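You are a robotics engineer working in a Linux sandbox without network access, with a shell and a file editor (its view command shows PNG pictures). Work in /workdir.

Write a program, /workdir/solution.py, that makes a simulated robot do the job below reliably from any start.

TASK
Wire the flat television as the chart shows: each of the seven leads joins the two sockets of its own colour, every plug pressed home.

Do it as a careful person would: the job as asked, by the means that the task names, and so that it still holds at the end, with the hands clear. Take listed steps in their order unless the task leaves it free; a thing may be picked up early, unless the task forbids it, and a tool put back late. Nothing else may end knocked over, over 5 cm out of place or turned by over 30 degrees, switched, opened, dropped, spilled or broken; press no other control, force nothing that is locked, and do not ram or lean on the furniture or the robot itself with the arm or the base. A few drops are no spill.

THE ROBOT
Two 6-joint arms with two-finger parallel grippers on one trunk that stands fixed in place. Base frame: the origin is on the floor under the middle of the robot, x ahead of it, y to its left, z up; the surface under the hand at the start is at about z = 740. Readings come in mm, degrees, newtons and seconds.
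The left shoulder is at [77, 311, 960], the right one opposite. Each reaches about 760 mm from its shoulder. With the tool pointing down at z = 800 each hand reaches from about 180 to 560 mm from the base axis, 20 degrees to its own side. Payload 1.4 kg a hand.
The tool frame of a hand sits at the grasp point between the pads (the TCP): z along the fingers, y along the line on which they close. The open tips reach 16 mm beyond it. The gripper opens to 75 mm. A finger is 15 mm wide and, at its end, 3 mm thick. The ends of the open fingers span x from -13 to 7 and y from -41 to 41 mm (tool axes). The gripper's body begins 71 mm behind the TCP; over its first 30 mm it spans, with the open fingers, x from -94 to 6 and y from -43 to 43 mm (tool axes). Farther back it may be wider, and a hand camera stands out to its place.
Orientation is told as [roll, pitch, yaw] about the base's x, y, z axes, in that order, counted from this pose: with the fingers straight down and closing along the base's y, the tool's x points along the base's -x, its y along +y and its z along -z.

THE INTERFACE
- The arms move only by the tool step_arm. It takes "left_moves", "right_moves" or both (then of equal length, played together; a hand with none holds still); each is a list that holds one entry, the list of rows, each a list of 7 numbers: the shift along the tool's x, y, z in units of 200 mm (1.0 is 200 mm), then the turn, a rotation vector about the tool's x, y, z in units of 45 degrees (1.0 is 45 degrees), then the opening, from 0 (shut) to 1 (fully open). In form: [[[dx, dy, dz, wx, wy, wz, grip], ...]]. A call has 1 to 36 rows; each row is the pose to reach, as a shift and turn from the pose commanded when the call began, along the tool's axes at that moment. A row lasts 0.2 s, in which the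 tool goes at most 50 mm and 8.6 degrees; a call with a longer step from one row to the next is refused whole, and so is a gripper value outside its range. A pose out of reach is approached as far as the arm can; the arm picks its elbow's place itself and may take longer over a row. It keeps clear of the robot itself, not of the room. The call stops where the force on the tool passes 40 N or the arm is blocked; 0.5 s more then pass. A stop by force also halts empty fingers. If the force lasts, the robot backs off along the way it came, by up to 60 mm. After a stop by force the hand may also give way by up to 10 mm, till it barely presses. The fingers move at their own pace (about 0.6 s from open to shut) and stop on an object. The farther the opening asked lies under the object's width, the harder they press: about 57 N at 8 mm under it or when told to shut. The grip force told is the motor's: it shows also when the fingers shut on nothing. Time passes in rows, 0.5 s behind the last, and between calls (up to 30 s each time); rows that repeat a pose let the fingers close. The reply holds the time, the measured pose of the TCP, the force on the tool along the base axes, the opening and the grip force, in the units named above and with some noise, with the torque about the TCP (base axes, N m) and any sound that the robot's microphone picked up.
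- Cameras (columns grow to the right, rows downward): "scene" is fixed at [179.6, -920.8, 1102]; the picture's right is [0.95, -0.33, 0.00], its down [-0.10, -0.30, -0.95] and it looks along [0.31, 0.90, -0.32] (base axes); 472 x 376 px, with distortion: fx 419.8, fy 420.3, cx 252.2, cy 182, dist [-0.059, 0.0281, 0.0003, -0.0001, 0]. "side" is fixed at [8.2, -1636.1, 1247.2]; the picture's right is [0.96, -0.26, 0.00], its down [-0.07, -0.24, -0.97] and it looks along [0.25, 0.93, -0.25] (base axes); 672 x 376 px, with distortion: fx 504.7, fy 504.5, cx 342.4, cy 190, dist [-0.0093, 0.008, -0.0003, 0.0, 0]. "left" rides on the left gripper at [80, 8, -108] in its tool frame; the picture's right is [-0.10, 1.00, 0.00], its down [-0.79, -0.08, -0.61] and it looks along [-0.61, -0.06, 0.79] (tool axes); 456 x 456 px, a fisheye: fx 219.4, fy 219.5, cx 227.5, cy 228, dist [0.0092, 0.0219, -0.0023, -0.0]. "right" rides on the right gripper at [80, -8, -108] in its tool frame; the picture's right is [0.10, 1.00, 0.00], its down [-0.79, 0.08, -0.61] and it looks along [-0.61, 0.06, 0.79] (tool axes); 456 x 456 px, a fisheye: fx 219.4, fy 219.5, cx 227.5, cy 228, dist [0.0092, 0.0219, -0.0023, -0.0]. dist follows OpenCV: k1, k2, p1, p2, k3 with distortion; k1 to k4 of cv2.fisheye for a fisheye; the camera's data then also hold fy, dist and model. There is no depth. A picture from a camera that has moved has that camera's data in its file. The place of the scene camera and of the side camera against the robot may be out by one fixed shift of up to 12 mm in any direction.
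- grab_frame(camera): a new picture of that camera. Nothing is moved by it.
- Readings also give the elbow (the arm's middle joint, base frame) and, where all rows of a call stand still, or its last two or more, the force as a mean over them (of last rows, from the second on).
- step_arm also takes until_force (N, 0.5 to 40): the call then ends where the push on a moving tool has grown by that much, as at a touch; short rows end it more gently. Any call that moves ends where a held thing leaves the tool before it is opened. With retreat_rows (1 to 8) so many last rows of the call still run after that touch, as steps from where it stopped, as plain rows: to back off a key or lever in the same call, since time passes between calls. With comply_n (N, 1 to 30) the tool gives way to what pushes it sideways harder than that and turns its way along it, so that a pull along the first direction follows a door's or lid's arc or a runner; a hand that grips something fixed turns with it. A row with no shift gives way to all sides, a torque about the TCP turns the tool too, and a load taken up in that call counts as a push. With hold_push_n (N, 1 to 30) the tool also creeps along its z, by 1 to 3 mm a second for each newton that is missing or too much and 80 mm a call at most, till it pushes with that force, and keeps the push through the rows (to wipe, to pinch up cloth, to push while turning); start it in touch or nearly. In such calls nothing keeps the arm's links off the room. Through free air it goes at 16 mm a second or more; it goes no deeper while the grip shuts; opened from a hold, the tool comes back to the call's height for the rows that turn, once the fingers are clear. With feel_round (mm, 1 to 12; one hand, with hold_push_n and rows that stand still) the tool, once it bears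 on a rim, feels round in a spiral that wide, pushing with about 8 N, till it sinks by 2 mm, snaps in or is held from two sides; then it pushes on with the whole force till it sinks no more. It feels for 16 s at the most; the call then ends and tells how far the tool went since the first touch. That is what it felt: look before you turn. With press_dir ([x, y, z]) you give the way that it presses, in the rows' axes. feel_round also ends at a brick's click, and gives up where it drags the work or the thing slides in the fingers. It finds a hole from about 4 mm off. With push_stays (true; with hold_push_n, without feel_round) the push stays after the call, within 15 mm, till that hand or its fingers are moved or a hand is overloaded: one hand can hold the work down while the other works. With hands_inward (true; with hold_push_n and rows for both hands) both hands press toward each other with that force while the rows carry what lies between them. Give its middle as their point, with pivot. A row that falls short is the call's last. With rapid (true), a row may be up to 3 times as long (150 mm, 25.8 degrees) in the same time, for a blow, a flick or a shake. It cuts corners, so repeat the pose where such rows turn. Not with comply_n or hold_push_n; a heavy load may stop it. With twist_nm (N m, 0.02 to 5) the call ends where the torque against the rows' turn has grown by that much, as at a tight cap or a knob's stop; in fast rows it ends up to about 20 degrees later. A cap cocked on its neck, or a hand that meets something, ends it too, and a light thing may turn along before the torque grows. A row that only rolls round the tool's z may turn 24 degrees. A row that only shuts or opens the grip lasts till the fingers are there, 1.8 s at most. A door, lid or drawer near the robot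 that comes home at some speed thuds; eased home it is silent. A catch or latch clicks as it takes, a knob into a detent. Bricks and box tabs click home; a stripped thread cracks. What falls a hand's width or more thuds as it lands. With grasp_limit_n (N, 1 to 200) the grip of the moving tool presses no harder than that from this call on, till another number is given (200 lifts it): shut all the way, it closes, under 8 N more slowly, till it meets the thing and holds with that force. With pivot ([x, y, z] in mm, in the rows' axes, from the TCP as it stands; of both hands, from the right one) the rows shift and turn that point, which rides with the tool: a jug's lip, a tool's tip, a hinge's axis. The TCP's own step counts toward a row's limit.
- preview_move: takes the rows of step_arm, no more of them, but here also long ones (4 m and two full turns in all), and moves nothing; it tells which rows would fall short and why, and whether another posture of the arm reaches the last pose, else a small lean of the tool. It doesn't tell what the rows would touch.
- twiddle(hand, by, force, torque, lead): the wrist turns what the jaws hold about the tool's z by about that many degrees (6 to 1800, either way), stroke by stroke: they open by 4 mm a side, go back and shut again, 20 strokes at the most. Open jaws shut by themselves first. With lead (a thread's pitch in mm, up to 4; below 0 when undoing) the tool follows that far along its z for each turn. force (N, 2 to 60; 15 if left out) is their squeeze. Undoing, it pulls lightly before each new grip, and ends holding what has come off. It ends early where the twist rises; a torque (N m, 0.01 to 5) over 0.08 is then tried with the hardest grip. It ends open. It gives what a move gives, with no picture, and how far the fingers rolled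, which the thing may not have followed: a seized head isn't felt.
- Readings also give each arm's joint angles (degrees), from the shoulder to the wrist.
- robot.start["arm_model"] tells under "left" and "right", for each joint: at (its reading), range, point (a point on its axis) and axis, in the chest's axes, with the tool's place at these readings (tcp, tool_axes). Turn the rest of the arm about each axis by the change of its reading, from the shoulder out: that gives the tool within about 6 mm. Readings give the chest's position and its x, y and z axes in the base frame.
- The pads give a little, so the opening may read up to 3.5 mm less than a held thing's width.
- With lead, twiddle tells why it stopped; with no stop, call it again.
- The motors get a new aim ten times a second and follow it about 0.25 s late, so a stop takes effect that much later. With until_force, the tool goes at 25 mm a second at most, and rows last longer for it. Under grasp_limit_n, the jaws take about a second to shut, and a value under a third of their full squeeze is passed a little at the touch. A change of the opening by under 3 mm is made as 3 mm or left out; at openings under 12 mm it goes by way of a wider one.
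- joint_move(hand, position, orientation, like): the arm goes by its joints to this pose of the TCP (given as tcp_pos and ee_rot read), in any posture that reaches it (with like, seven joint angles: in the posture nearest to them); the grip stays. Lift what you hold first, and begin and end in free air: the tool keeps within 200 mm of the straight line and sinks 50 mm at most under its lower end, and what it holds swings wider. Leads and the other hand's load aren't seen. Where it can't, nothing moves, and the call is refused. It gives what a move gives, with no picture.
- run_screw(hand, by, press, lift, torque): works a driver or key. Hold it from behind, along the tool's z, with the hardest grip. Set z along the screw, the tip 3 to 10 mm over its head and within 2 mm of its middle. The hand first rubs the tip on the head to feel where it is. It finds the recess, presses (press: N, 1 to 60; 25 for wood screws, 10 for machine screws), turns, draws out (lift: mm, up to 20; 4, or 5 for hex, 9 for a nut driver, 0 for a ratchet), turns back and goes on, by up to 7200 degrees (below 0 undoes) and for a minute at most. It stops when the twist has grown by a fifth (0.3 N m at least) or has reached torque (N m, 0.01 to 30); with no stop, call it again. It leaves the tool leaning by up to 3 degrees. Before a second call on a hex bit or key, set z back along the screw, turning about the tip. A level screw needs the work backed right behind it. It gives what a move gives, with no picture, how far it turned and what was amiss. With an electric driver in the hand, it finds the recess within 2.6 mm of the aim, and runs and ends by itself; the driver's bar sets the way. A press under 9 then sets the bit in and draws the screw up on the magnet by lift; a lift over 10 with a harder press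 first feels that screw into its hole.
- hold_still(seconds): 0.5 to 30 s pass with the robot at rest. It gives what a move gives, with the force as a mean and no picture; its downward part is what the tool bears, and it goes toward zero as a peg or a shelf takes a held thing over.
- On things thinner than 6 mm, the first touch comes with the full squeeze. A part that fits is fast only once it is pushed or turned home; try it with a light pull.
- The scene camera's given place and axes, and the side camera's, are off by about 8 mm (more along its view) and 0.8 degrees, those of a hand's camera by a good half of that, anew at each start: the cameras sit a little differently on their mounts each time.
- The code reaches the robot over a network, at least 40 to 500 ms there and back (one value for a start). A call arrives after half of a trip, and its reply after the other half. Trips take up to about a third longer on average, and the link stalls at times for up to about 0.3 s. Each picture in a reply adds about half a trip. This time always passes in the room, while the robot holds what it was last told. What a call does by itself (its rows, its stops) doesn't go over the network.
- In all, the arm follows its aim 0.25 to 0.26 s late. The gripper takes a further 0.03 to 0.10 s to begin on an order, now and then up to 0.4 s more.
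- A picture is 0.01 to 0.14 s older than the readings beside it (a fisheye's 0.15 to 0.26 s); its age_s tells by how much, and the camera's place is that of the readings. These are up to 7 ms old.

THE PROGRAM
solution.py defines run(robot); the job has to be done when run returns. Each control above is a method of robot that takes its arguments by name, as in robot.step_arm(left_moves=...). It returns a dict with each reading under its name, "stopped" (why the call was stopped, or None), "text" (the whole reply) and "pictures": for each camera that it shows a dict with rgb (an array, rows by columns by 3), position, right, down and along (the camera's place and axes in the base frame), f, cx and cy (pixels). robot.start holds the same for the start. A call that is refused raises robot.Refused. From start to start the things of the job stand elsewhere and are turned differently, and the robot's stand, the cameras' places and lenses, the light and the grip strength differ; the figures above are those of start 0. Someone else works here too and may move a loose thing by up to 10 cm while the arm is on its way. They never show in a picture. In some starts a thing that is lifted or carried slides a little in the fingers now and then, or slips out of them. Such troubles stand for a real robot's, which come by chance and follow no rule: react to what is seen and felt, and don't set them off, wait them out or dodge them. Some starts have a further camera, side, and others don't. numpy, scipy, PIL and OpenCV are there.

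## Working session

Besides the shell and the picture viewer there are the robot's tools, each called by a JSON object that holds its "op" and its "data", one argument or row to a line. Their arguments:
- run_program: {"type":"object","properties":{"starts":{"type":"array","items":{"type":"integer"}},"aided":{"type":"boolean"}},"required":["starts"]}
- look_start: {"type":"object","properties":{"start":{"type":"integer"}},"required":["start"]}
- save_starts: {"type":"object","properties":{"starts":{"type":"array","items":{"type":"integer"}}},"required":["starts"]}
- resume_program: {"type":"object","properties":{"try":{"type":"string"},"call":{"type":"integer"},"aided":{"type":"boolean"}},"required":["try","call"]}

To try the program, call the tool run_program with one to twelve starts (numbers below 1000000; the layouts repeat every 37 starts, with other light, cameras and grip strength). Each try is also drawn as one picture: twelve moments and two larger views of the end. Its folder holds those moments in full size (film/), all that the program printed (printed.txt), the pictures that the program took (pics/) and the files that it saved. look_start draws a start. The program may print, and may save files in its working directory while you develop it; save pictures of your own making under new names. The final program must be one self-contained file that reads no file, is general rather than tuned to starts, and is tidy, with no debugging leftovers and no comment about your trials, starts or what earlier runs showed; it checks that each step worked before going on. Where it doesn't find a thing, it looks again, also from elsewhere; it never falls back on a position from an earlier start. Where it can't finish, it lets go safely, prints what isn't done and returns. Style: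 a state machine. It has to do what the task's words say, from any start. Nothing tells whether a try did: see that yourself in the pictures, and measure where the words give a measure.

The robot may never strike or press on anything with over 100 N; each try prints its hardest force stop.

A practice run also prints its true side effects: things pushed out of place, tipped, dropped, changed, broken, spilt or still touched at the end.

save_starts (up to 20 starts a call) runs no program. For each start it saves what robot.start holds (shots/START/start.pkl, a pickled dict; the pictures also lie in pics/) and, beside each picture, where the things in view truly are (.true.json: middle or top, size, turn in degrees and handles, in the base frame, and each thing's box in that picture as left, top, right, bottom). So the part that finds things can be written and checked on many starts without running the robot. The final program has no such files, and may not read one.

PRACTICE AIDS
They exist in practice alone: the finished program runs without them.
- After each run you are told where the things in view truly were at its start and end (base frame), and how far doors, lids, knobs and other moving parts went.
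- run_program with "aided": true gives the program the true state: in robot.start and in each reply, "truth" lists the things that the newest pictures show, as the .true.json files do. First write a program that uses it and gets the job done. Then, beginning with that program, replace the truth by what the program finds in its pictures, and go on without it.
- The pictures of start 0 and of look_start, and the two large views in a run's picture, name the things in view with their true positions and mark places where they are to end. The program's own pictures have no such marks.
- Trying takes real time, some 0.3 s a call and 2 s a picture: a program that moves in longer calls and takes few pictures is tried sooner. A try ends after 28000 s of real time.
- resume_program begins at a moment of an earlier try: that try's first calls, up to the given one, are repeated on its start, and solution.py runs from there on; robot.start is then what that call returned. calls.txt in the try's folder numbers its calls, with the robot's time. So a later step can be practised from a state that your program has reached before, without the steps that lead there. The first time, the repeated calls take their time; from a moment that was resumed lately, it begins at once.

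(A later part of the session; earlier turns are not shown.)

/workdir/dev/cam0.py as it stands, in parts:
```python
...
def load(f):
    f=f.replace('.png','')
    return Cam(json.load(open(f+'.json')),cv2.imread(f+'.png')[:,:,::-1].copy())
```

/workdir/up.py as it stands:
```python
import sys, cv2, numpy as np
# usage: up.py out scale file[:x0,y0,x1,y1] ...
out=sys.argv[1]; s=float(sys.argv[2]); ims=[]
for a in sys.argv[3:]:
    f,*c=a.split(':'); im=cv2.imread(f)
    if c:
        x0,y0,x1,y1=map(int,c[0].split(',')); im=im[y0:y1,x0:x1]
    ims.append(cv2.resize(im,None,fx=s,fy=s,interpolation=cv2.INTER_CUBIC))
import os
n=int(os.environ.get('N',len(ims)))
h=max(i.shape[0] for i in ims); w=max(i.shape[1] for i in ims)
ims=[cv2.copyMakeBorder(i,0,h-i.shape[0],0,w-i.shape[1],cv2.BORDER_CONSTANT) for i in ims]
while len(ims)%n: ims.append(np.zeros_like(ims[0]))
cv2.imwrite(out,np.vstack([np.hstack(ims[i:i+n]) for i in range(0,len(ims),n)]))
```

```bash
cd /workdir; cat src/b_see.py
```

```text
# ---------------------------------------------------------------- pictures

HUES = {"red": 2, "orange": 23, "brown": 23, "yellow": 47, "green": 135, "blue": 221}
HUE_WIDTH = {"red": 7, "orange": 7, "brown": 8, "yellow": 8, "green": 24, "blue": 14}
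CUES = (*HUES, "white", "dark", "none")
TABLE_TINT = np.array([0.93, 1.0, 0.975])

# The outline of a finger as its camera sees it: x, distance from the pad's face, z.
FINGER = np.array([(-40.6, 1.85, -23.7), (-20.6, 0.4, -1.7), (-6.6, 0.2, 14.3), (5.9, -0.1, 14.3), (5.9, 2.7, 14.3),
                   (5.9, 5.2, 1.3), (5.9, 6.5, -7.7), (5.9, 11.3, -21.7), (5.9, 17.9, -36.7), (6, 27, -58)])
RANDOM = np.random.default_rng(0)


def sample(image, uv, channel=None):
    """Bilinear values of an image (rows, columns, channels) at pixel places."""
    u = np.clip(uv[..., 0], 0, image.shape[1] - 1.001)
    v = np.clip(uv[..., 1], 0, image.shape[0] - 1.001)
    i, j = v.astype(int), u.astype(int)
    a, b = v - i, u - j
    if channel is None:
        a, b, channel = a[..., None], b[..., None], slice(None)
    return ((image[i, j, channel] * (1 - b) + image[i, j + 1, channel] * b) * (1 - a)
            + (image[i + 1, j, channel] * (1 - b) + image[i + 1, j + 1, channel] * b) * a)


def ramp(x, low, high):
    return np.clip((x - low) / (high - low), 0, 1)


def colour_cues(rgb):
    """For each cue, how well each pixel of a white-balanced image has that colour (0 to 1)."""
    hue, saturation, value = cv2.split(cv2.cvtColor(rgb.astype(np.float32), cv2.COLOR_RGB2HSV))
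    strength = saturation * value / (value + 0.08)
    maps = []
    for name, centre in HUES.items():
        off = ((hue - centre + 180) % 360 - 180) / (HUE_WIDTH[name] + 1.0 / (strength + 0.05))
        maps.append(np.exp(-0.5 * off ** 2) * ramp(strength, *((0.12, 0.32) if name == "brown" else (0.14, 0.45))))
    maps += [ramp(strength, 0.3, 0.12) * ramp(value, 0.3, 1.5), ramp(value, 0.8, 0.2), np.zeros_like(value)]
    return np.dstack(maps)


class View:
    """A hand camera's picture, with the tool's pose and the camera's place on the tool."""

    def __init__(self, picture, tool, mount, gap, balance):
        self.rgb = cv2.GaussianBlur(picture["rgb"].astype(np.float32) / balance.astype(np.float32), (0, 0), 0.6)
        self.focal = np.array([picture["f"], picture["fy"]])
        self.centre = np.array([picture["cx"], picture["cy"]])
        self.lens = np.r_[np.asarray(picture["dist"])[::-1], 1]
        self.tool, self.gap, self.pose = tool, gap, tool @ mount
        self.eye = place(self.pose)

    def project(self, points):
        local = (points - self.eye) @ self.pose[:3, :3]
        radius = norm(local[..., :2])
        angle = np.minimum(np.arctan2(radius, local[..., 2]), 1.6)
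        scale = angle * np.polyval(self.lens, angle ** 2) / np.maximum(radius, 1e-9)
        return local[..., :2] * scale[..., None] * self.focal + self.centre

    def ray(self, uv):
        flat = (np.asarray(uv, float) - self.centre) / self.focal
        angle = norm(flat)
        for _ in range(6):
            angle = norm(flat) / np.polyval(self.lens, angle ** 2)
        local = np.concatenate([unit(flat) * np.sin(angle)[..., None], np.cos(angle)[..., None]], -1)
        return local @ self.pose[:3, :3].T

    @cached_property
    def cues(self):
        return colour_cues(self.rgb)

    @cached_property
    def free(self):
        """The pixels that the hand itself does not cover."""
        mask = np.zeros(self.rgb.shape[:2], np.uint8)
        cv2.circle(mask, tuple(int(c) for c in self.centre), min(mask.shape) // 2 - 5, 1, -1)
        body = [(7, y, -56) for y in range(-64, 65, 8)] + [(7, 64, -150), (7, -64, -150)]
        for outline in (*(finger_outline(self.gap, side, root=True) for side in (1, -1)), np.array(body, float)):
            cv2.fillPoly(mask, [np.round(self.project(put(self.tool, outline)) * 16).astype(np.int32)], 0, shift=4)
        return mask.astype(np.float32)[..., None]

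    def sees(self, uv):
        return sample(self.free, uv, 0) > 0.5

    def find_edges(self, uv, normal, cue, reach):
        """Along each normal, the offset to the likeliest edge and the trust in it."""
        steps = np.arange(-reach - 1, reach + 1.01, 0.5)
        line = uv[:, None] + steps[:, None] * normal[:, None]
        along = normal[:, None, ::-1] * [0.7, -0.7]
        profile = (sample(self.rgb, line + along) + sample(self.rgb, line - along)) / 2
        slope = norm(profile[:, 2:] - profile[:, :-2])
        left, mid, right = slope[:, :-2], slope[:, 1:-1], slope[:, 2:]
        offset = steps[2:-2] + 0.25 * np.clip((right - left) / np.maximum(2 * mid - left - right, 1e-6), -1, 1)
        contrast = mid / (norm(profile[:, 2:-2]) + 0.4)
        trust = ((mid >= left) & (mid > right)) * contrast ** 2 / (contrast ** 2 + 0.04 ** 2)
        inner, outer = (sample(self.cues, line[:, 2:-2] + d * normal[:, None], cue[:, None]) for d in (-1.6, 1.6))
        trust *= np.where(cue[:, None] == CUES.index("none"), 0.5, np.clip(0.25 + 1.5 * (inner - outer), 0.02, 1))
        best = np.argmax(trust * np.sqrt(contrast) * np.exp(-(offset / reach) ** 2), 1)
        rows = np.arange(len(uv))
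        return offset[rows, best], trust[rows, best]

    def fit(self, outline, pose, prior, spread, reaches=(5, 3, 2, 2, 1.5)):
        """Move a model till its edges lie on the picture's; returns its pose and the share of edges found.

        outline(view, pose) gives edge points, tangents and outward directions in the model's frame, and
        their cues.  spread tells how far the pose may lie from the prior, along and about the model's axes.
        """
        stiffness = 1 / np.square(spread)
        found = 0.0
        for reach in reaches:
            points, tangent, outward, cue = outline(self, pose)
            if len(points) < 8:
                return pose, 0.0
            uv = self.project(put(pose, points))
            grad = np.stack([self.project(put(pose, points + 0.1 * axis)) - uv for axis in np.eye(3)], -1) / 0.1
            normal = unit((grad @ tangent[..., None])[..., 0])[:, ::-1] * [1, -1]
            normal *= np.sign(np.einsum("ni,nij,nj->n", normal, grad, outward) + 1e-9)[:, None]
            push = np.einsum("ni,nij->nj", normal, grad)
            slope = np.hstack([push, np.radians(np.cross(points, push))])
            offset, trust = self.find_edges(uv, normal, cue, reach)
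            away, step = untwist(inv(prior) @ pose), np.zeros(6)
            for _ in range(4):
                weight = 1.5 * trust / (1 + ((offset - slope @ step) / (0.3 * reach)) ** 2) ** 2
                step = np.linalg.solve(slope.T * weight @ slope + np.diag(stiffness),
                                       slope.T * weight @ offset - stiffness * away)
            pose = pose @ twist(step)
            found = float(np.mean((np.abs(offset - slope @ step) < 0.8) & (trust > 0.12)))
        return pose, found

    def rate(self, probes, poses, edge_weight=1.0):
        """How well a model fits at each pose: its colour inside, none outside, and contrast at its edges."""
        inner, outer, cue, filling, filling_cue = probes
        uv = self.project(put(poses, np.vstack([inner, outer, filling])))
        limit = np.array(self.rgb.shape[1::-1]) - 1
        u, v = np.moveaxis(np.clip(uv + 0.5, 0, limit).astype(int), -1, 0)
        free = self.free[v, u, 0]
        colour = self.cues[v, u, np.r_[cue, cue, filling_cue]] * free
        n = len(inner)
        both = free[:, :n] * free[:, n:2 * n] if len(filling) else 1
        score = ((colour[:, :n] - colour[:, n:2 * n]) * both).mean(1)
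        if len(filling):
            score += 0.5 * colour[:, 2 * n:].mean(1)
        if edge_weight:
            a, b = self.rgb[v[:, :n], u[:, :n]], self.rgb[v[:, n:2 * n], u[:, n:2 * n]]
            contrast = norm(a - b) / (norm(a + b) / 2 + 0.4)
            score += edge_weight * (both * contrast / (contrast + 0.1)).mean(1)
        return score

    def search(self, probes, prior, spread, about=None, count=2500, edge_weight=1.0):
        """The best-rated pose round the prior; spread is along and about the axes of the frame 'about'."""
        about = prior if about is None else about
        x = RANDOM.normal(size=(count, 6))
        for width in (0.35, 0.22, 0.14, 0.08, 0.04, 0.0):
            poses = about @ twist(x * spread) @ inv(about) @ prior
            score = self.rate(probes, poses, edge_weight) - 0.004 * np.square(x).sum(1)
            order = np.argsort(-score)
            elite = x[order[:max(4, int(120 * width))]]
            x = np.vstack([elite, elite[RANDOM.integers(len(elite), size=count // 3)]
                           + RANDOM.normal(size=(count // 3, 6)) * width * RANDOM.uniform(0.3, 1.2, (count // 3, 1))])
        return poses[order[0]], float(score[order[0]])


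def finger_outline(gap, side, root=False):
    corners = np.vstack([FINGER, [(-60, 3, -58)]]) if root else FINGER[:-1]
    return (corners + [0, gap / 2, 0]) * [1, side, 1]


def along_line(corners, step):
    """Evenly spread points of a polyline, and its direction at each."""
    points, tangents = [], []
    for a, b in zip(corners[:-1], corners[1:]):
        count = max(1, round(norm(b - a) / step))
        points += [a + (b - a) * (i + 0.5) / count for i in range(count)]
        tangents += [unit(b - a)] * count
    return np.array(points), np.array(tangents)


def calibrate_mount(view, nominal):
    """The camera's true place on the tool, from where its own open fingers show."""
    parts = []
    for side in (1, -1):
        corners = put(inv(nominal), finger_outline(view.gap, side))
        for stretch, step in ((corners[:3], 2.5), (corners[2:6], 1.0), (corners[5:], 2.0)):
            points, tangent = along_line(stretch, step)
            parts.append((points, tangent, side * unit(np.cross(tangent, points))))
    points, tangent, outward = (np.vstack(part) for part in zip(*parts))
    cue = np.full(len(points), CUES.index("dark"))
    spread = np.array([3, 3, 5, 0.4, 0.4, 0.4])
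    pose, _ = view.search((points - 1.5 * outward, points + 1.5 * outward, cue, points[:0], cue[:0]), view.pose, spread)
    pose, found = view.fit(lambda *_: (points, tangent, outward, cue), pose, view.pose, 2 * spread, (4, 3, 2, 2, 1.5))
    return nominal @ inv(pose) @ view.pose, found


class Boxes:
    """A rigid model of boxes, each (middle, size, cue); one without height is a flat patch."""

    def __init__(self, boxes, step):
        self.middle, size = (np.array([box[i] for box in boxes], float) for i in (0, 1))
        self.half = size / 2
        self.cue = np.array([CUES.index(box[2]) for box in boxes])
        rows = []
        for index, (middle, half) in enumerate(zip(self.middle, self.half)):
            for axis in range(3):
                tangent, first, second = np.roll(np.eye(3), -axis, 0)
                count = int(np.ceil((2 * half[axis] - 2) / max(step, half[axis] / 10)))
                for a, b in ((1, 1), (1, -1), (-1, 1), (-1, -1)):
                    normals = a * first, b * second
                    if half[2] == 0 and min(normals[0][2], normals[1][2]) < 0:
                        continue
                    for t in (np.arange(max(count, 0)) + 0.5) / max(count, 1) * 2 - 1:
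                        point = middle + half * (normals[0] + normals[1]) + tangent * t * (half[axis] - 1)
                        rows.append((*point, *tangent, *normals[0], *normals[1], index))
        rows = np.array(rows)
        self.points, self.tangent, self.first, self.second = (rows[:, i:i + 3] for i in (0, 3, 6, 9))
        self.owner = rows[:, 12].astype(int)

    def hidden(self, points, eye):
        """Whether a box lies between each point and the eye, both in the model's frame."""
        way = unit(eye - points)
        way = np.where(np.abs(way) < 1e-6, 1e-6, way)[:, None]
        a, b = ((self.middle + s * (self.half - 0.1) - points[:, None]) / way for s in (-1, 1))
        near, far = np.minimum(a, b).max(-1), np.maximum(a, b).min(-1)
        return ((far > np.maximum(near, 0.5)) & (self.half[:, 2] > 0)).any(1)

    def outline(self, view, pose, masked=True):
        """The edge points that the view shows, with tangents, outward directions and cues."""
        eye = put(inv(pose), [view.eye])[0]
        way = unit(eye - self.points)
        a, b = ((way * normal).sum(1) for normal in (self.first, self.second))
        flat = self.half[self.owner, 2] == 0
        rim = flat | (a * b < 0)
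        outward = self.first + self.second
        outward[flat, 2] = 0
        across = unit(np.cross(self.tangent, way))
        outward = across * np.sign((across * outward).sum(1) + 1e-9)[:, None]
        keep = (flat | (np.maximum(a, b) > 0)) & (rim | (np.minimum(a, b) > 0.2))
        keep &= np.abs((way * self.tangent).sum(1)) < 0.97
        keep[keep] = ~self.hidden(self.points[keep], eye)
        if masked:
            keep &= view.sees(view.project(put(pose, self.points - outward)))
        cue = np.where(rim, self.cue[self.owner], CUES.index("none"))
        return self.points[keep], self.tangent[keep], outward[keep], cue[keep]

    def probes(self, view, pose, depth, most=160, masked=False):
        """Points just inside and outside the outline, and on the boxes' faces, for View.rate."""
        points, _, outward, cue = self.outline(view, pose, masked)
        every = max(1, len(points) // most)
        points, outward, cue = points[::every], outward[::every], cue[::every]
        coloured = cue < CUES.index("dark")
        owner = np.argmin(np.abs(np.abs(points[:, None] - self.middle) - self.half).sum(-1)
                          + 1e3 * (cue[:, None] != self.cue), 1)
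        filling = (points + self.middle[owner])[coloured] / 2
        return points - depth * outward, points + depth * outward, cue, filling[::2], cue[coloured][::2]


# ---------------------------------------------------------------- the television and its plugs

# The television's frame lies in the plane of the sockets' tops; each slot is long along its y.
SOCKETS = {"yellow": ((-88.3, -175.9), (28.7, -153.1)), "green": ((-87.7, -20.5), (-30.6, -123.2)),
           "white": ((-87.6, 46.4), (-29.9, -46.9)), "blue": ((54.0, -93.7), (111.0, -4.8)),
           "red": ((24.2, -44.1), (24.1, 74.6)), "orange": ((69.1, 154.7), (112.7, 59.2)),
           "brown": ((-11.4, 149.7), (-88.3, 177.6))}
SOCKET_TOP = 778.6
BOARDS = [((13, -99.5, -16), (126, 151, 0), "green"), ((29, 114, -16), (134, 122, 0), "yellow"),
          ((115, -63.5, -16), (32, 147, 0), "green"), ((-87.5, -158.5, -16), (29, 69, 0), "green")]
HOUSINGS = [((*xy, -7), (20, 20, 14), colour) for colour, pair in SOCKETS.items() for xy in pair]
SLOTS = [((*xy, 0), (7, 14, 0), "dark") for pair in SOCKETS.values() for xy in pair]
TV_COARSE, TV_FINE = Boxes(BOARDS, 8), Boxes(HOUSINGS, 4)
TV_WHOLE = Boxes(BOARDS + HOUSINGS, 6)
TV_SHARP = Boxes(HOUSINGS + SLOTS, 3)


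def tv_guess(x, y, yaw):
    return shift(x, y, SOCKET_TOP) @ turn(Z, yaw)


def find_tv(view):
    """The television's pose from a view high above it, and the share of its edges found."""
    guess = tv_guess(420, 50, 0)
    pose, _ = view.search(TV_COARSE.probes(view, guess, 12), guess, np.array([70, 90, 6, 2, 2, 14]), edge_weight=0)
    return track_tv(view, pose, 6, 2.0)


def track_tv(view, prior, slack, tilt):
    """The television's pose near a prior that may be off by a shift and by a turn about the camera."""
    spread = np.array([slack] * 3 + [tilt] * 3)
    pose, _ = view.search(TV_WHOLE.probes(view, prior, 4, 220, masked=True), prior, spread, view.pose, 1500, 0.3)
    pose, _ = view.search(TV_FINE.probes(view, pose, 2, 220, masked=True), pose, spread / 3, view.pose, 900, 0.5)
    return view.fit(TV_SHARP.outline, pose, pose, [10, 10, 10, 3, 3, 3], (3, 3, 2, 2, 1.5))
```

```bash
cd /workdir; cat src/d_move.py; cat dev/u.py; cat dev/x1.py
```

```text
# ---------------------------------------------------------------- moving

STIFFNESS = np.array([80.0, 80, 80, 10, 10, 10])
FRICTION = np.array([0.4, 1.1, 0.8, 0.8, 0.8, 0.6])
SAG = np.array([0, -0.5, -0.3, 0.2, 0, 0])
FULL_OPEN = 75.0


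class Setback(Exception):
    """A step did not work out; the state machine looks again and decides anew."""


def read_pose(reading, hand):
    rot = Rotation.from_euler("xyz", reading[hand + "_ee_rot"], degrees=True).as_matrix()
    return frame(rot, reading[hand + "_tcp_pos"]) @ DOWN


def picture_pose(picture):
    u, _, v = np.linalg.svd(np.array([picture["right"], picture["down"], picture["along"]], float).T)
    return frame(u @ v, picture["position"])


def table_colour(view):
    """The colour that a neutral grey as bright as the table has in this picture."""
    pixels = view.rgb[view.free[..., 0] > 0]
    red, blue = (pixels[:, i] / (pixels[:, 1] + 1) for i in (0, 2))
    pixels = pixels[(red > 0.8) & (red < 1.15) & (blue > 0.78) & (blue < 1.12)]
    return np.median(pixels[pixels[:, 1] >= np.percentile(pixels[:, 1], 60)], 0) / TABLE_TINT


class Arms:
    """Both arms, commanded in joint angles, and their cameras."""

    def __init__(self, robot):
        self.robot, self.reading, self.heard = robot, robot.start, ""
        self.aim = {hand: self.joints(hand) for hand in HANDS}
        self.opening = {hand: FULL_OPEN for hand in HANDS}
        self.sag = {hand: SAG.copy() for hand in HANDS}
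        self.offset = {hand: np.zeros(6) for hand in HANDS}
        self.mount = {hand: inv(read_pose(robot.start, hand)) @ picture_pose(robot.start["pictures"][hand])
                      for hand in HANDS}
        self.balance = {hand: np.ones(3) for hand in HANDS}

    def joints(self, hand):
        q, _ = inverse(hand, read_pose(self.reading, hand))
        return q

    def tool(self, hand):
        return forward(hand, self.joints(hand) + self.offset[hand])

    def solve(self, hand, pose):
        return inverse(hand, pose)[0] - self.offset[hand]

    def gap(self, hand):
        return self.reading[hand + "_finger_gap"]

    def look(self, hand):
        reply = self.robot.grab_frame(camera=hand)
        self.picture = reply["pictures"][hand]
        return View(self.picture, self.tool(hand), self.mount[hand], self.gap(hand), self.balance[hand])

    def calibrate(self, hand):
        """Find a camera's colour cast and its place on the hand; it has to look at the table."""
        self.balance[hand] = table_colour(self.look(hand))
        view = View(self.picture, self.tool(hand), self.mount[hand], self.gap(hand), self.balance[hand])
        mount, found = calibrate_mount(view, self.mount[hand])
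        if found > 0.6:
            self.mount[hand] = mount
        return found > 0.6

    def play(self, rows, **options):
        """Send rows of joint aims, equally many for each hand named; False if the robot stopped short."""
        count = len(next(iter(rows.values())))
        for first in range(0, count, 36):
            moves = {}
            for hand, aims in rows.items():
                steps = inv(forward(hand, self.aim[hand])) @ forward(hand, np.array(aims[first:first + 36]))
                moves[hand + "_moves"] = [[[*map(float, untwist(step) / ([200] * 3 + [45] * 3)),
                                            self.opening[hand] / FULL_OPEN] for step in steps]]
            self.reading = self.robot.step_arm(**moves, **options)
            self.heard += "".join(line for line in self.reading["text"].split("\n") if "heard" in line)
            for hand, aims in rows.items():
                self.aim[hand] = self.joints(hand) if self.reading["stopped"] else aims[first:first + 36][-1]
            if self.reading["stopped"]:
                return False
        return True

    def sweep(self, stations, step=36.0, hold=1, **options):
        """Pass through joint aims, in step for the hands named, in rows that the robot accepts."""
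        rows = {hand: [self.aim[hand]] for hand in stations}
        for goals in zip(*stations.values()):
            count = 1
            for hand, goal in zip(stations, goals):
                poses = forward(hand, np.linspace(rows[hand][-1], goal, 9))
                hops = np.array([untwist(hop) for hop in inv(poses[:-1]) @ poses[1:]])
                count = max(count, np.ceil(8 * max(norm(hops[:, :3]).max() / step, norm(hops[:, 3:]).max() / 7.8)))
            for hand, goal in zip(stations, goals):
                rows[hand] += list(np.linspace(rows[hand][-1], goal, int(count) + 1)[1:])
        return self.play({hand: aims[1:] + aims[-1:] * hold for hand, aims in rows.items()}, **options)

    def grip(self, **openings):
        self.opening.update(openings)
        self.play({hand: [self.aim[hand]] for hand in openings})


import sys,pickle,json,glob,os,time; sys.path.insert(0,'/workdir/dev')
from lib import *
np.set_printoptions(precision=2,suppress=True,linewidth=220)
def tool_of(r,h): return frame(Rotation.from_euler('xyz',r[h+'_ee_rot'],degrees=True).as_matrix(),r[h+'_tcp_pos'])@DOWN
def cam_of(p):
    u,_,v=np.linalg.svd(np.array([p['right'],p['down'],p['along']],float).T); return frame(u@v,p['position'])
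def start(s): return pickle.load(open(f'/workdir/shots/{s}/start.pkl','rb'))
def nominal(h):
    s=SIDE[h]; u,_,v=np.linalg.svd(np.array([[-.0975*s,.995,0],[-.787,-.077*s,-.612],[-.609,-.06*s,.791]]).T); return frame(u@v,[80,8*s,-108])
def crop(v,c,r,sc,pts=(),gain=150):
    M=np.array([[sc,0,-(c[0]-r)*sc],[0,sc,-(c[1]-r)*sc]],float); im=cv2.warpAffine(v.rgb,M,(int(2*r*sc),)*2,flags=cv2.INTER_CUBIC)
    im=np.clip(im*gain,0,255).astype(np.uint8)[:,:,::-1].copy()
    for uv,col in pts:
        for p in np.atleast_2d(uv)@M[:,:2].T+M[:,2]: cv2.circle(im,(int(p[0]*16),int(p[1]*16)),14,col,-1,cv2.LINE_AA,4)
    return im
def label(im,t):
    for i,l in enumerate(str(t).split('\n')):
        cv2.putText(im,l,(3,13+14*i),0,.45,(0,0,0),3); cv2.putText(im,l,(3,13+14*i),0,.45,(255,255,255),1)
    return im
def sheet(ims,n,f='/workdir/v/a.png'):
    h=max(i.shape[0] for i in ims); w=max(i.shape[1] for i in ims)
    ims=[cv2.copyMakeBorder(i,0,h-i.shape[0],0,w-i.shape[1],cv2.BORDER_CONSTANT) for i in ims]
    ims+=[ims[0]*0]*(-len(ims)%n); cv2.imwrite(f,np.vstack([np.hstack(ims[i:i+n]) for i in range(0,len(ims),n)]))
def loadpic(f):
    f=f.replace('.png',''); d=json.load(open(f+'.json')); d['rgb']=cv2.imread(f+'.png')[:,:,::-1].copy(); return d
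def table_colour(p,tool,h):
    v=View(p,tool,nominal(h),75,np.ones(3)); px=v.rgb[v.free[...,0]>0]; r=px[:,0]/(px[:,1]+1); b=px[:,2]/(px[:,1]+1)
    px=px[(r>.85)&(r<1.1)&(b>.83)&(b<1.08)]; px=px[px[:,1]>np.percentile(px[:,1],60)]; return np.median(px,0)/TABLE_TINT
_m={}
def startview(s,h):
    st=start(s); p=st['pictures'][h]; t=tool_of(st,h); bal=table_colour(p,t,h)
    m,f=calibrate_mount(View(p,t,nominal(h),75,bal),nominal(h)); _m[s,h]=m,bal,f
    return View(p,t,m,75,bal)
def runview(f,s,h,gap=75):
    if (s,h) not in _m: startview(s,h)
    m,bal,_=_m[s,h]; p=loadpic(f); return View(p,cam_of(p)@inv(nominal(h)),m,gap,bal)
import pickle
np.set_printoptions(precision=2,suppress=True,linewidth=200)
def run(robot):
    a=Arms(robot); D=[]
    park={h:shift(290,SIDE[h]*430,1020)@attitude(0,0) for h in HANDS}
    for h in HANDS:
        q0=np.array(a.reading[h+'_joint angles'])[[0,1,3,4,5,6]]; print(h,q0-a.joints(h))
        a.reading=robot.joint_move(hand=h,position=[290,SIDE[h]*430,1020],orientation=[0,0,0]); a.aim[h]=inverse(h,park[h])[0]
        print(a.reading['time_s'],a.aim[h]-a.joints(h),np.array(a.reading[h+'_joint angles'])[[0,1,3,4,5,6]]-a.joints(h))
    def go(h,pose,tag):
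        q,m=inverse(h,pose)
        if m<4: return
        a.sweep({h:[q+SAG]}); v=a.look(h); D.append(dict(h=h,tag=tag,pic=a.picture,q=a.joints(h),aim=a.aim[h],gap=a.gap(h),mount=a.mount[h],bal=a.balance[h])); return v
    for h in HANDS:
        s=SIDE[h]
        go(h,shift(500,s*370,930)@attitude(0,0) if 0 else shift(470,s*370,960)@attitude(0,10),'leads'); print(a.calibrate(h))
        go(h,shift(470,s*370,960)@attitude(0,10),'leads')
        v=go(h,shift(480,s*70,980)@attitude(0,20),'top'); tv,f=find_tv(v); print(h,f,untwist(tv))
        p=place(tv); yaw=heading(tv[:3,0]); tv=tv_guess(p[0],p[1],yaw)
        go(h,shift(p[0]+30,p[1]+s*20,900)@attitude(-s*45,20),'mid')
        go(h,shift(p[0]-40,p[1]+s*60,880)@attitude(0,0),'mid')
        go(h,shift(p[0],p[1]-s*60,900)@attitude(-s*90,30),'mid')
        a.opening[h]=13
        for c,i,y in ((('red',0,-90),('red',1,-90),('white',1,-90),('brown',1,-90),('brown',0,0),('orange',0,-90),('orange',1,0)) if s>0 else (('green',0,90),('green',1,90),('yellow',0,90),('yellow',1,90),('blue',0,90),('blue',1,90),('blue',1,0))):
            go(h,tv@shift(*SOCKETS[c][i],48)@attitude(y,40)@shift(-1,0,-13.5),f'{c}{i} {y}')
        a.opening[h]=75
        go(h,a.tool(h)@shift(60,0,-120),'back') or go(h,shift(0,0,100)@a.tool(h),'back')
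        go(h,shift(380,s*330,880)@attitude(0,0),'leads2')
        a.sweep({h:[inverse(h,park[h])[0]]})
    pickle.dump(D,open('D.pkl','wb'))
```

View /workdir/runs/019_start17/film.png

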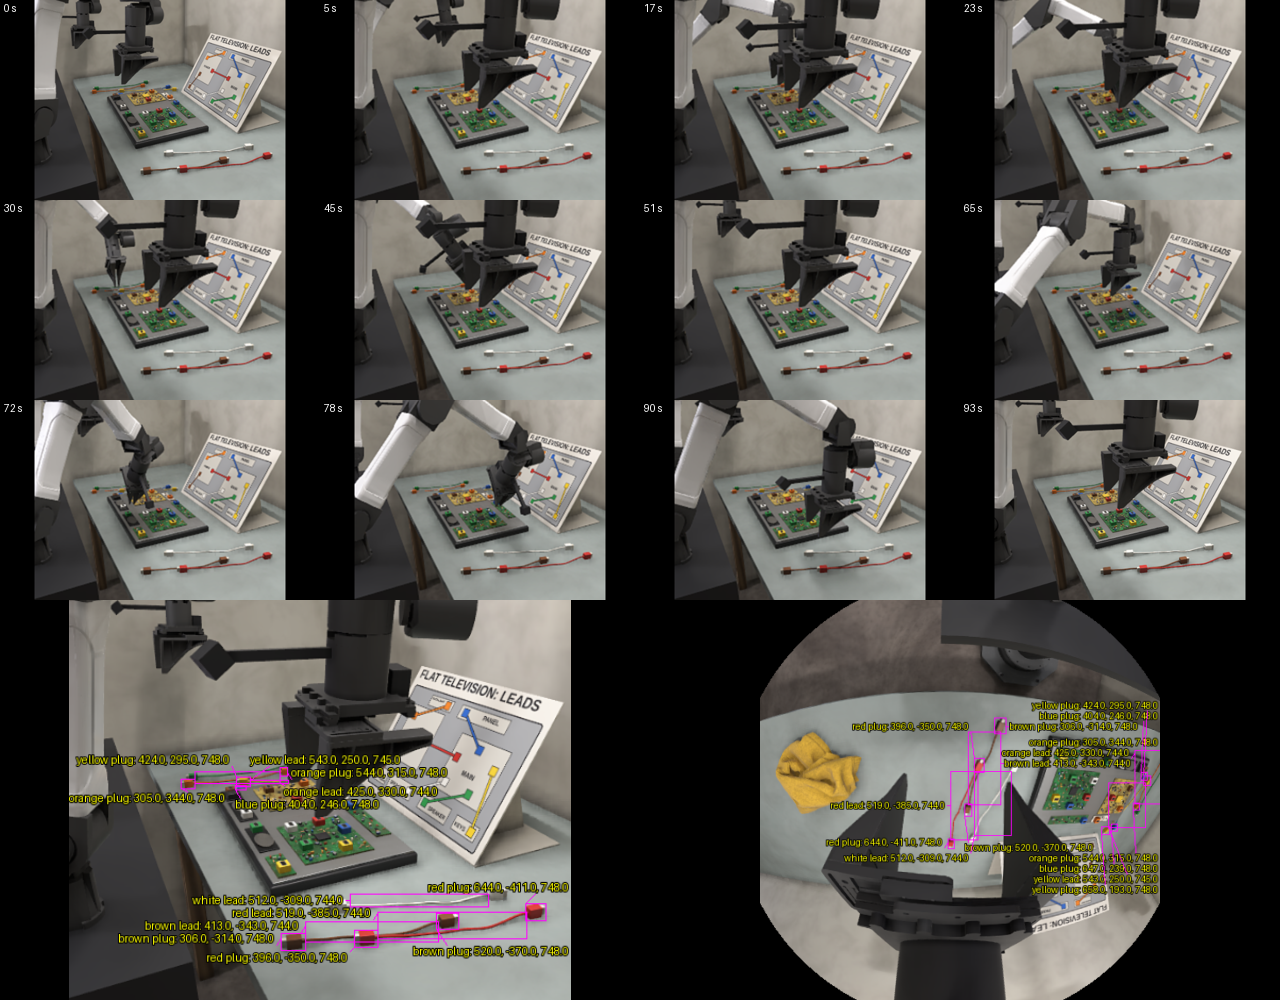

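```bash
cd /workdir; ls runs/019_start17 runs/019_start17/pics | head -80; cat dev/ba2.py | head -80; python -c "
import json;d=json.load(open('shots/3/pics/000_scene.true.json'));print(json.dumps(d)[:3000])"
```

```text
runs/019_start17:
D.pkl
calls.txt
film
film.png
pics
printed.txt
solution.py

runs/019_start17/pics:
000_left.json
000_left.png
000_right.json
000_right.png
000_scene.json
000_scene.png
000_side.json
000_side.png
004_left.json
004_left.png
006_left.json
006_left.png
008_left.json
008_left.png
011_left.json
011_left.png
013_left.json
013_left.png
016_left.json
016_left.png
018_left.json
018_left.png
021_left.json
021_left.png
023_left.json
023_left.png
025_left.json
025_left.png
028_left.json
028_left.png
030_left.json
030_left.png
033_left.json
033_left.png
035_left.json
035_left.png
038_left.json
038_left.png
040_left.json
040_left.png
044_right.json
044_right.png
045_right.json
045_right.png
047_right.json
047_right.png
050_right.json
050_right.png
052_right.json
052_right.png
055_right.json
055_right.png
057_right.json
057_right.png
060_right.json
060_right.png
062_right.json
062_right.png
064_right.json
064_right.png
067_right.json
067_right.png
069_right.json
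069_right.png
072_right.json
072_right.png
074_right.json
074_right.png
077_right.json
077_right.png
from cam0 import *
from scipy.optimize import least_squares
np.set_printoptions(precision=1,suppress=True,linewidth=160)
S=dict(yK=(-88.3,-175.9),yM=(28.7,-153.1),gS=(-87.7,-20.5),gM=(-30.6,-123.2),wS=(-87.6,46.4),wM=(-29.9,-46.9),bM=(54,-93.7),bP=(111,-4.8),rM=(24.2,-44.1),rP=(24.1,74.6),oP=(69.1,154.7),oB=(112.7,59.2),nP=(-11.4,149.7),nI=(-88.3,177.6))
T=dict(b=[(271,285),(514,280)],n=[(195,-192),(387,-302)],o=[(304,448),(534,521)],r=[(299,-326),(546,-392)],y=[(200,376),(455,357)])
PL={}
for c,(a,b) in T.items():
    a=np.array(a+(748,),float);b=np.array(b+(748,),float);u=(b-a)/np.linalg.norm(b-a); PL[c+'0']=a+3.5*u; PL[c+'1']=b-3.5*u
L={'right':((40,0),dict(yK=(381,425),gS=(727,464),wS=(859,489),nI=(1057,541),gM=(489,550),wM=(649,568),yM=(427,647),rM=(635,661),bM=(535,696),bP=(671,783),rP=(840,682),nP=(968,645),oP=(920,751),n0=(346,143),n1=(167,502),r0=(110,366),r1=(108,703),b0=(1157,485),b1=(1000,762),y1=(1102,714),o1=(1158,789))),
'left':((0,40-300),dict(yK=(56,1311),gS=(229,1268),wS=(331,1249),nI=(590,1216),gM=(141,1379),wM=(229,1367),yM=(149,1455),rM=(266,1440),bM=(227,1479),bP=(366,1540),rP=(435,1427),nP=(553,1362),oP=(582,1483),b0=(785,1100),b1=(762,1480),y0=(977,968),y1=(891,1403),o0=(1072,1185),o1=(1073,1486),n1=(15,1384),r1=(48,1528)))}
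cams={k:load('shots/2/pics/000_'+k) for k in L}
def res(x):
    r=[]
    for i,k in enumerate(L):
        cam=cams[k].moved(x[5+6*i:11+6*i])
        for n,uv in L[k][1].items():
            X=PL[n] if n in PL else x[:3]+Rot.from_euler('z',x[3]).apply([*S[n],0])*x[4]
            r+=list((cam.proj(X)-((np.array(uv)+.5)/3-.5+L[k][0]))/.4)
    return np.r_[r,x[5:]/np.tile([6,6,6,.07,.07,.07],2)]
s=least_squares(res,np.r_[414,23,785,.03,1,np.zeros(12)],x_scale='jac'); x=s.x
sd=np.sqrt(np.diag(np.linalg.inv(s.jac.T@s.jac)))
print(x[:3],np.degrees(x[3]),x[4],sd[:5]*[1,1,1,57,100],np.std(s.fun)); print(x[5:].reshape(2,6)*[1,1,1,57.3,57.3,57.3])
for n in S: print(n,x[:3]+Rot.from_euler('z',x[3]).apply([*S[n],0])*x[4])
{"time_s": 0.0, "things": [{"name": "brown lead", "centre": [314.0, -205.0, 744.0], "corners": [[221.0, -187.0, 748.0], [221.0, -187.0, 748.0], [408.0, -221.0, 748.0], [408.0, -221.0, 748.0]], "top_z": 748.0, "box": [171, 253, 263, 286]}, {"name": "brown plug", "centre": [206.0, -185.0, 748.0], "size": [13.0, 16.0, 27.0], "yaw": -100.0, "tilt": 90, "foot_top_z": [740.0, 756.0], "box": [157, 246, 173, 259]}, {"name": "brown plug", "centre": [423.0, -224.0, 748.0], "size": [13.0, 16.0, 27.0], "yaw": -100.0, "tilt": 90, "foot_top_z": [740.0, 756.0], "box": [262, 280, 280, 295]}, {"name": "orange lead", "centre": [319.0, 539.0, 744.0], "corners": [[214.0, 542.0, 748.0], [214.0, 542.0, 748.0], [424.0, 535.0, 748.0], [424.0, 535.0, 748.0]], "top_z": 748.0, "box": [264, 117, 327, 126]}, {"name": "orange plug", "centre": [198.0, 542.0, 748.0], "size": [13.0, 16.0, 27.0], "yaw": -92.0, "tilt": 90, "foot_top_z": [740.0, 756.0], "box": [255, 114, 264, 121]}, {"name": "orange plug", "centre": [440.0, 535.0, 748.0], "size": [13.0, 16.0, 27.0], "yaw": -92.0, "tilt": 90, "foot_top_z":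 [740.0, 756.0], "box": [327, 123, 337, 129]}, {"name": "red lead", "centre": [508.0, -277.0, 744.0], "corners": [[620.0, -276.0, 748.0], [395.0, -278.0, 748.0], [395.0, -278.0, 748.0], [620.0, -276.0, 748.0]], "top_z": 748.0, "box": [249, 307, 392, 339]}, {"name": "red plug", "centre": [380.0, -278.0, 748.0], "size": [13.0, 16.0, 27.0], "yaw": -90.0, "tilt": 90, "foot_top_z": [740.0, 756.0], "box": [230, 300, 249, 314]}, {"name": "red plug", "centre": [636.0, -276.0, 748.0], "size": [13.0, 16.0, 27.0], "yaw": -90.0, "tilt": 90, "foot_top_z": [740.0, 756.0], "box": [392, 331, 414, 348]}, {"name": "blue lead", "centre": [301.0, 358.0, 744.0], "corners": [[408.0, 361.0, 748.0], [195.0, 355.0, 748.0], [195.0, 355.0, 748.0], [408.0, 361.0, 748.0]], "top_z": 748.0, "box": [243, 138, 313, 147]}, {"name": "blue plug", "centre": [180.0, 354.0, 748.0], "size": [13.0, 16.0, 27.0], "yaw": -88.0, "tilt": 90, "foot_top_z": [740.0, 756.0], "box": [232, 135, 243, 143]}, {"name": "blue plug", "centre": [423.0, 362.0, 748.0], "size": [13.0, 16.0, 27.0], "yaw": -88.0, "tilt": 90, "foot_top_z": [740.0, 756.0], "box": [313, 144, 325, 150]}, {"name": "yellow lead", "centre": [338.0, 382.0, 744.0], "corners": [[226.0, 388.0, 748.0], [226.0, 388.0, 748.0], [450.0, 375.0, 748.0], [450.0, 375.0, 748.0]], "top_z": 748.0, "box": [256, 136, 329, 147]}, {"name": "yellow plug", "centre": [210.0, 389.0, 748.0], "size": [13.0, 16.0, 27.0], "yaw": -93.0, "tilt": 90, "foot_top_z": [740.0, 756.0], "box": [245, 132, 256, 139]}, {"name": "yellow plug", "centre": [466.0, 374.0, 748.0], "size": [13.0, 16.0, 27.0], "yaw": -93.0, "tilt": 90, "foot_top_z": [740.0, 756.0], "box": [329, 144, 340, 151]}, {"name": "white lead", "centre": [393.0, -183.0, 744.0], "corners": [[292.0, -147.0, 748.0], [292.0, -147.0, 748.0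], [494.0, -220.0, 748.0], [494.0, -220.0, 748.0]], "top_z": 748.0, "box": [215, 247, 314, 295]}]}
```

View /workdir/runs/017_start2/film.png

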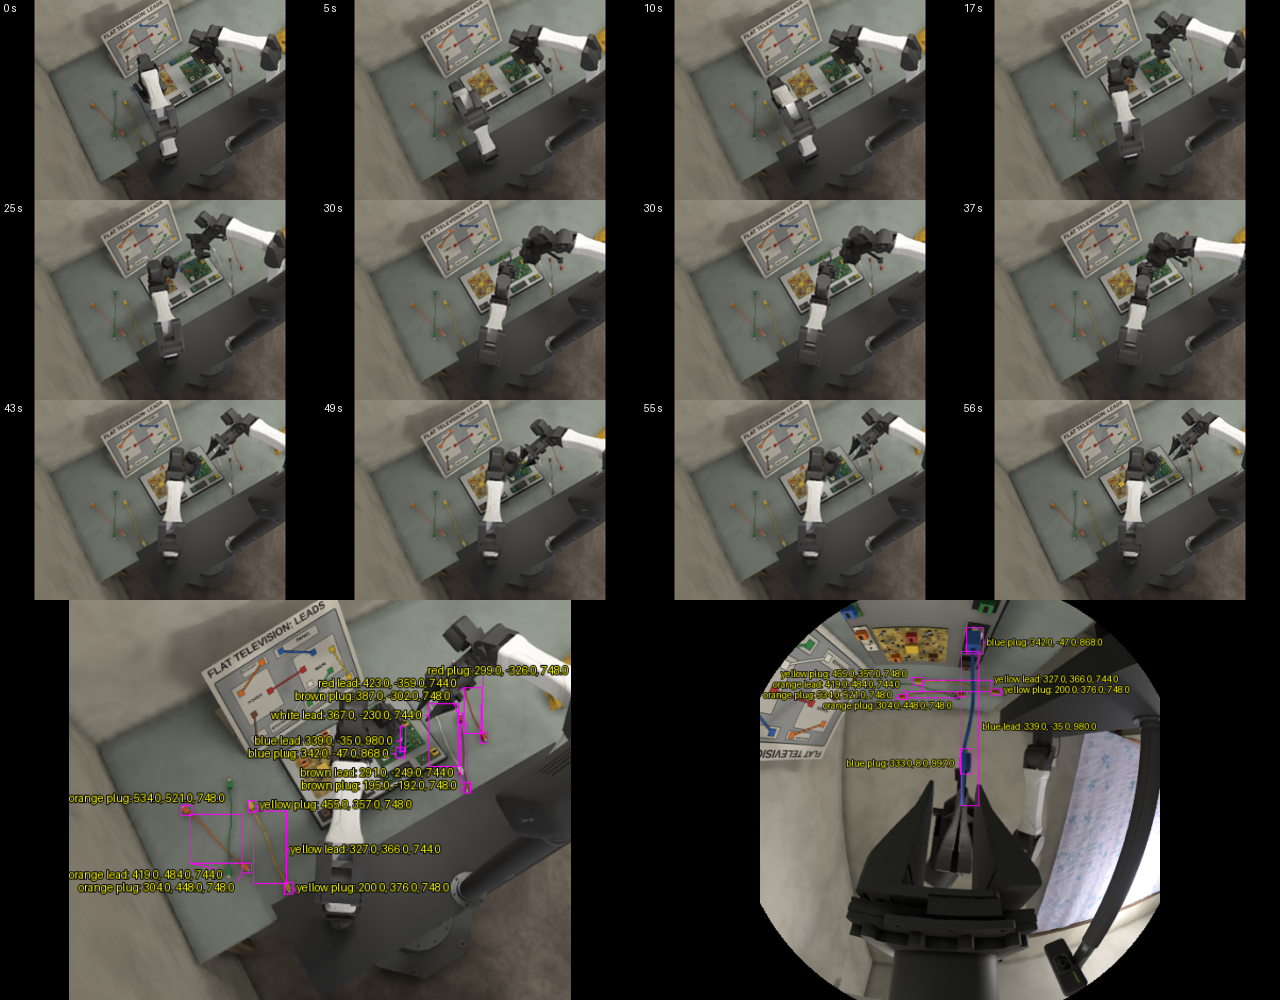

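```bash
cd /workdir; tail -45 runs/017_start2/solution.py; cat runs/017_start2/printed.txt | head -40; ls runs/017_start2/pics | grep png | tr '\n' ' '
```

```text
                n+=1
            out+=[c+(q-c)*k/n for k in range(1,n+1)]; c=q
        return out
    def go(s,tag=None,step=40,kw={},**paths):
        D={h:s.dense(h,Q,step) for h,Q in paths.items()}; n=max(map(len,D.values()))
        D={h:Q+Q[-1:]*(n-len(Q)) for h,Q in D.items()}
        for i in range(0,n,36):
            mv={}
            for h,Q in D.items():
                p0,Rc=fk(h,s.qc[h])
                mv[h+'_moves']=[[[float(x) for x in (*(Rc.T@(p-p0)/200),*(Rot.from_matrix(Rc.T@R).as_rotvec(degrees=True)/45),s.grip[h])] for p,R in (fk(h,q) for q in Q[i:i+36])]]
            s.last=rep=s.r.step_arm(**mv,**kw); s.truth=rep.get('truth') or s.truth
            for h,Q in D.items(): s.qc[h]=s.q(h) if rep['stopped'] else Q[i:i+36][-1]
            if rep['stopped']: break
        if tag is not None or rep['stopped']:
            for h in D: s.show(h,tag)
        return rep
    def move(s,h,p,R,tag=None,hold=1,**k):
        q=ik(h,np.array(p,float),R)+s.mid[h]; return s.go(tag,**k,**{h:[q]*(1+hold)})
    def fine(s,h,p,R,tag=None,gain=.5):
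        sg=np.array([1,1,1,-1,1,1.]); A=np.array([1.5,3.5,3,3.5,3,2.5]); db=np.array([.4,1.1,.8,.8,.8,.6])
        qd=ik(h,np.array(p,float),R); qc=qd+s.mid[h]+sg*db
        s.go(tag,**{h:[qc-sg*A]*2+[qc-sg*A*k for k in (.5,.3,.15)]+[qc]*3}); s.mid[h]=s.mid[h]-gain*(s.q(h)-qd)
    def setgrip(s,h,mm,tag=None,**kw):
        s.grip[h]=min(1,mm/75); return s.go(tag,kw=kw,**{h:[s.qc[h]]})
    def plug(s,col,near):
        c=[t for t in s.truth if t['name']==col+' plug']
        return min(c,key=lambda t:np.linalg.norm(np.array(t['centre'])-near))
    def plugs(s,col): return [(t['centre'],t['yaw'],t.get('tilt')) for t in s.truth if t['name']==col+' plug']
def run(robot):
    b=Bot(robot); b.qc['left']=ik('left',[400,60,1010],T(-70,75)); b.qc['right']=ik('right',[420,-60,1000],T(80,40))
    b.grip['right']=30/75
    def take(P,a,Rh,Ri,name):
        # P plug centre, a axis
        ph=P-40*a-Rh@[-3,0,14]; pi=P-Ri@[-3,0,10]
        print(name,margin('left',ph,Rh),margin('right',pi,Ri))
        b.go('far',left=[ik('left',ph,Rh)+b.mid['left']]*2,right=[ik('right',pi-90*Ri[:,2],Ri)+b.mid['right']]*2)
        robot.hold_still(seconds=2)
        b.pic('left','right'); print(b.plugs('blue'))
        b.fine('right',pi-30*Ri[:,2],Ri,'near'); b.pic('left','right'); print(b.plugs('blue'))
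        b.fine('right',pi,Ri,'at'); b.pic('left','right','side'); print(b.plugs('blue'),pi)
        b.move('right',pi-100*Ri[:,2],Ri)
    take(np.array([380,0,1000.]),np.array([0,0,-1.]),T(-45,88),T(45,40),'perp')
    Rh=T(-85,62); a=Rh[:,0]; Ri=T(95,66)
    take(np.array([340,0,1000.]),a,Rh,Ri,'facing')
perp 29.378314734709107 52.482791014653436
far t 27.3 l [372.0, 8.5, 1037.4] [8.5, -86.6, -54.5] F [4.3, -2.1, 0.4] gap 1.5 58.3 lag [ 0.6 -0.6  1.3 -2.7  1.6  0.7] 
far t 27.3 r [332.6, -47.2, 1078.9] [0.3, -40.1, 46.1] F [2.2, 0.8, 2.8] gap 30.3 0.1 lag [ 0.5 -0.7  0.8 -0.7  1.4  1.2] 
[([375.0, 7.0, 994.0], -126.0, 4), ([414.0, -21.0, 879.0], -122.0, 2)]
near t 33.5 r [360.0, -20.2, 1032.5] [0.2, -40.3, 44.6] F [1.4, -0.2, 2.1] gap 30.3 0.0 lag [ 0.4  0.9  0.9 -1.   0.8  0.4] 
[([375.0, 7.0, 994.0], -126.0, 4), ([413.0, -21.0, 878.0], -122.0, 2)]
at t 36.8 r [371.8, -7.6, 1014.6] [0.2, -40.7, 45.4] F [-2.0, -2.4, 5.8] gap 30.3 0.0 lag [ 0.5  1.8  1.2 -1.7  1.3  0.8] 
[([378.0, 17.0, 983.0], -125.0, 5), ([417.0, -11.0, 867.0], -121.0, 3)] [ 373.8   -6.2 1005.7]
facing 44.3977630872454 30.822517124323625
far t 42.6 l [338.5, -3.8, 1040.8] [1.5, -62.1, -85.5] F [-4.8, 1.7, -2.9] gap 1.5 57.8 lag [-0.4  0.8 -1.5  1.1 -1.1 -0.7] 
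far t 42.6 r [353.4, -92.6, 1041.4] [-4.5, -64.6, 98.1] F [-2.0, 1.6, 1.0] gap 30.3 0.1 lag [-0.3  1.1  0.3  1.4 -1.7 -1.5] 
[([332.0, 8.0, 996.0], -174.0, 22), ([341.0, -47.0, 866.0], -168.0, 3)]
near t 49.0 r [343.3, -37.2, 1010.1] [0.8, -65.9, 94.3] F [0.7, -1.1, 3.0] gap 30.3 0.1 lag [ 0.4  0.9  0.7 -0.8  1.   0.5] 
[([333.0, 8.0, 997.0], -174.0, 22), ([341.0, -47.0, 867.0], -168.0, 3)]
at t 52.4 r [341.1, -10.0, 999.3] [0.7, -66.0, 94.4] F [0.6, -1.2, 2.7] gap 30.3 0.0 lag [ 0.4  0.8  0.7 -0.8  1.1  0.5] 
[([333.0, 8.0, 997.0], -174.0, 22), ([342.0, -47.0, 867.0], -168.0, 3)] [ 340.9  -10.3 1001.3]
028_right.png 032_left.png 033_right.png 035_left.png 036_right.png 039_left.png 040_right.png 041_side.png 046_left.png 047_right.png 050_left.png 051_right.png 053_left.png 054_right.png 055_side.png 
```

```bash
cd /workdir; R=runs/017_start2/pics; N=4 python up.py v/a.png 1 $R/035_left.png $R/036_right.png $R/040_right.png $R/041_side.png:200,0,656,376 $R/046_left.png $R/047_right.png $R/054_right.png $R/055_side.png:200,0,656,376; ls runs/016_start2/pics | grep png | tr '\n' ' '; tail -30 runs/016_start2/solution.py; cat runs/016_start2/printed.txt | cut -c1-200
```

```text
000_left.png 000_right.png 000_scene.png 000_side.png 002_left.png 004_left.png 007_left.png 009_left.png 012_left.png 014_left.png 017_right.png 018_right.png 019_right.png 020_right.png 021_right.png 022_left.png 023_side.png 024_scene.png 026_right.png             if rep['stopped']: break
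        if tag is not None or rep['stopped']:
            for h in D: s.show(h,tag)
        return rep
    def move(s,h,p,R,tag=None,hold=1,**k):
        q=ik(h,np.array(p,float),R)+s.mid[h]; return s.go(tag,**k,**{h:[q]*(1+hold)})
    def fine(s,h,p,R,tag=None,gain=.5):
        sg=np.array([1,1,1,-1,1,1.]); A=np.array([1.5,3.5,3,3.5,3,2.5]); db=np.array([.4,1.1,.8,.8,.8,.6])
        qd=ik(h,np.array(p,float),R); qc=qd+s.mid[h]+sg*db
        s.go(tag,**{h:[qc-sg*A]*2+[qc-sg*A*k for k in (.5,.3,.15)]+[qc]*3}); s.mid[h]=s.mid[h]-gain*(s.q(h)-qd)
    def setgrip(s,h,mm,tag=None,**kw):
        s.grip[h]=min(1,mm/75); return s.go(tag,kw=kw,**{h:[s.qc[h]]})
    def plug(s,col,near):
        c=[t for t in s.truth if t['name']==col+' plug']
        return min(c,key=lambda t:np.linalg.norm(np.array(t['centre'])-near))
    def plugs(s,col): return [(t['centre'],t['yaw'],t.get('tilt')) for t in s.truth if t['name']==col+' plug']
def run(robot):
    b=Bot(robot); h='left'
    b.grip[h]=25/75
    b.move(h,[308,284,850],T(0,0)); b.pic(h)
    b.fine(h,[308,284,775],T(0,0)); b.pic(h)
    b.move(h,[308,284,748],T(0,0),tag='down',hold=2); b.pic(h)
    b.setgrip(h,0,tag='shut'); b.pic(h); print(b.plugs('blue'))
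    b.move(h,[308,284,850],T(0,0),tag='up'); b.pic(h); print(b.plugs('blue'))
    b.move(h,[330,250,1000],T(-20,40),tag='up'); b.pic(h); print(b.plugs('blue'))
    b.go('hand',left=[ik(h,[400,60,1010],T(-70,75))]*2,right=[ik('right',[420,-60,1000],T(80,40))]*2)
    for i in range(5):
        b.pic('right'); print(b.plugs('blue'))
    b.pic('left','side','scene')
    robot.hold_still(seconds=3); b.pic('right'); print(b.plugs('blue'))
down t 6.7 l [312.6, 284.5, 755.7] [-0.1, -0.8, 0.1] F [0.2, 0.7, 3.9] gap 25.5 0.1 lag [ 0.2  1.1  0.3 -1.  -0.   0.2] 
shut t 8.4 l [313.1, 284.3, 755.7] [-0.2, -0.9, 0.1] F [2.2, -0.2, 4.1] gap 1.5 58.0 lag [ 0.3  1.1  0.3 -0.9  0.2  0.1] 
[([271.0, 285.0, 748.0], -93.0, 90), ([514.0, 280.0, 748.0], -91.0, 90)]
up t 10.5 l [306.0, 284.4, 846.3] [-0.2, -0.4, 0.1] F [-0.2, -0.2, -1.8] gap 1.5 57.9 lag [ 0.2  0.  -1.6  1.6  0.2  0.1] 
[([261.0, 284.0, 832.0], -91.0, 77), ([485.0, 281.0, 751.0], -93.0, 65)]
up t 13.3 l [329.5, 252.3, 1004.4] [-0.1, -39.8, -18.7] F [2.3, 0.8, 3.0] gap 1.5 57.6 lag [ 0.2 -0.3  0.8 -1.  -0.6 -0.9] 
[([303.0, 259.0, 967.0], -118.0, 40), ([443.0, 176.0, 868.0], -111.0, 31)]
hand t 17.2 l [401.6, 63.3, 1017.1] [0.6, -74.7, -69.2] F [0.3, 1.6, 3.0] gap 1.5 58.0 lag [ 0.1  1.2  0.8 -1.8 -1.2 -0.3] 
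hand t 17.2 r [418.6, -61.5, 990.2] [2.2, -37.8, 77.6] F [3.8, 2.0, 1.1] gap 75.0 0.1 lag [-0.3 -1.6  0.8 -1.3 -1.2 -1. ] 
[([399.0, 68.0, 972.0], -145.0, 13), ([456.0, 18.0, 861.0], -139.0, 6)]
[([398.0, 68.0, 972.0], -148.0, 13), ([445.0, 17.0, 858.0], -143.0, 3)]
[([398.0, 68.0, 972.0], -150.0, 13), ([438.0, 16.0, 857.0], -145.0, 2)]
[([398.0, 68.0, 972.0], -151.0, 12), ([434.0, 15.0, 856.0], -146.0, 1)]
[([398.0, 68.0, 972.0], -152.0, 12), ([431.0, 15.0, 856.0], -147.0, 1)]
[([398.0, 67.0, 971.0], -154.0, 12), ([425.0, 17.0, 852.0], -149.0, 2)]
```

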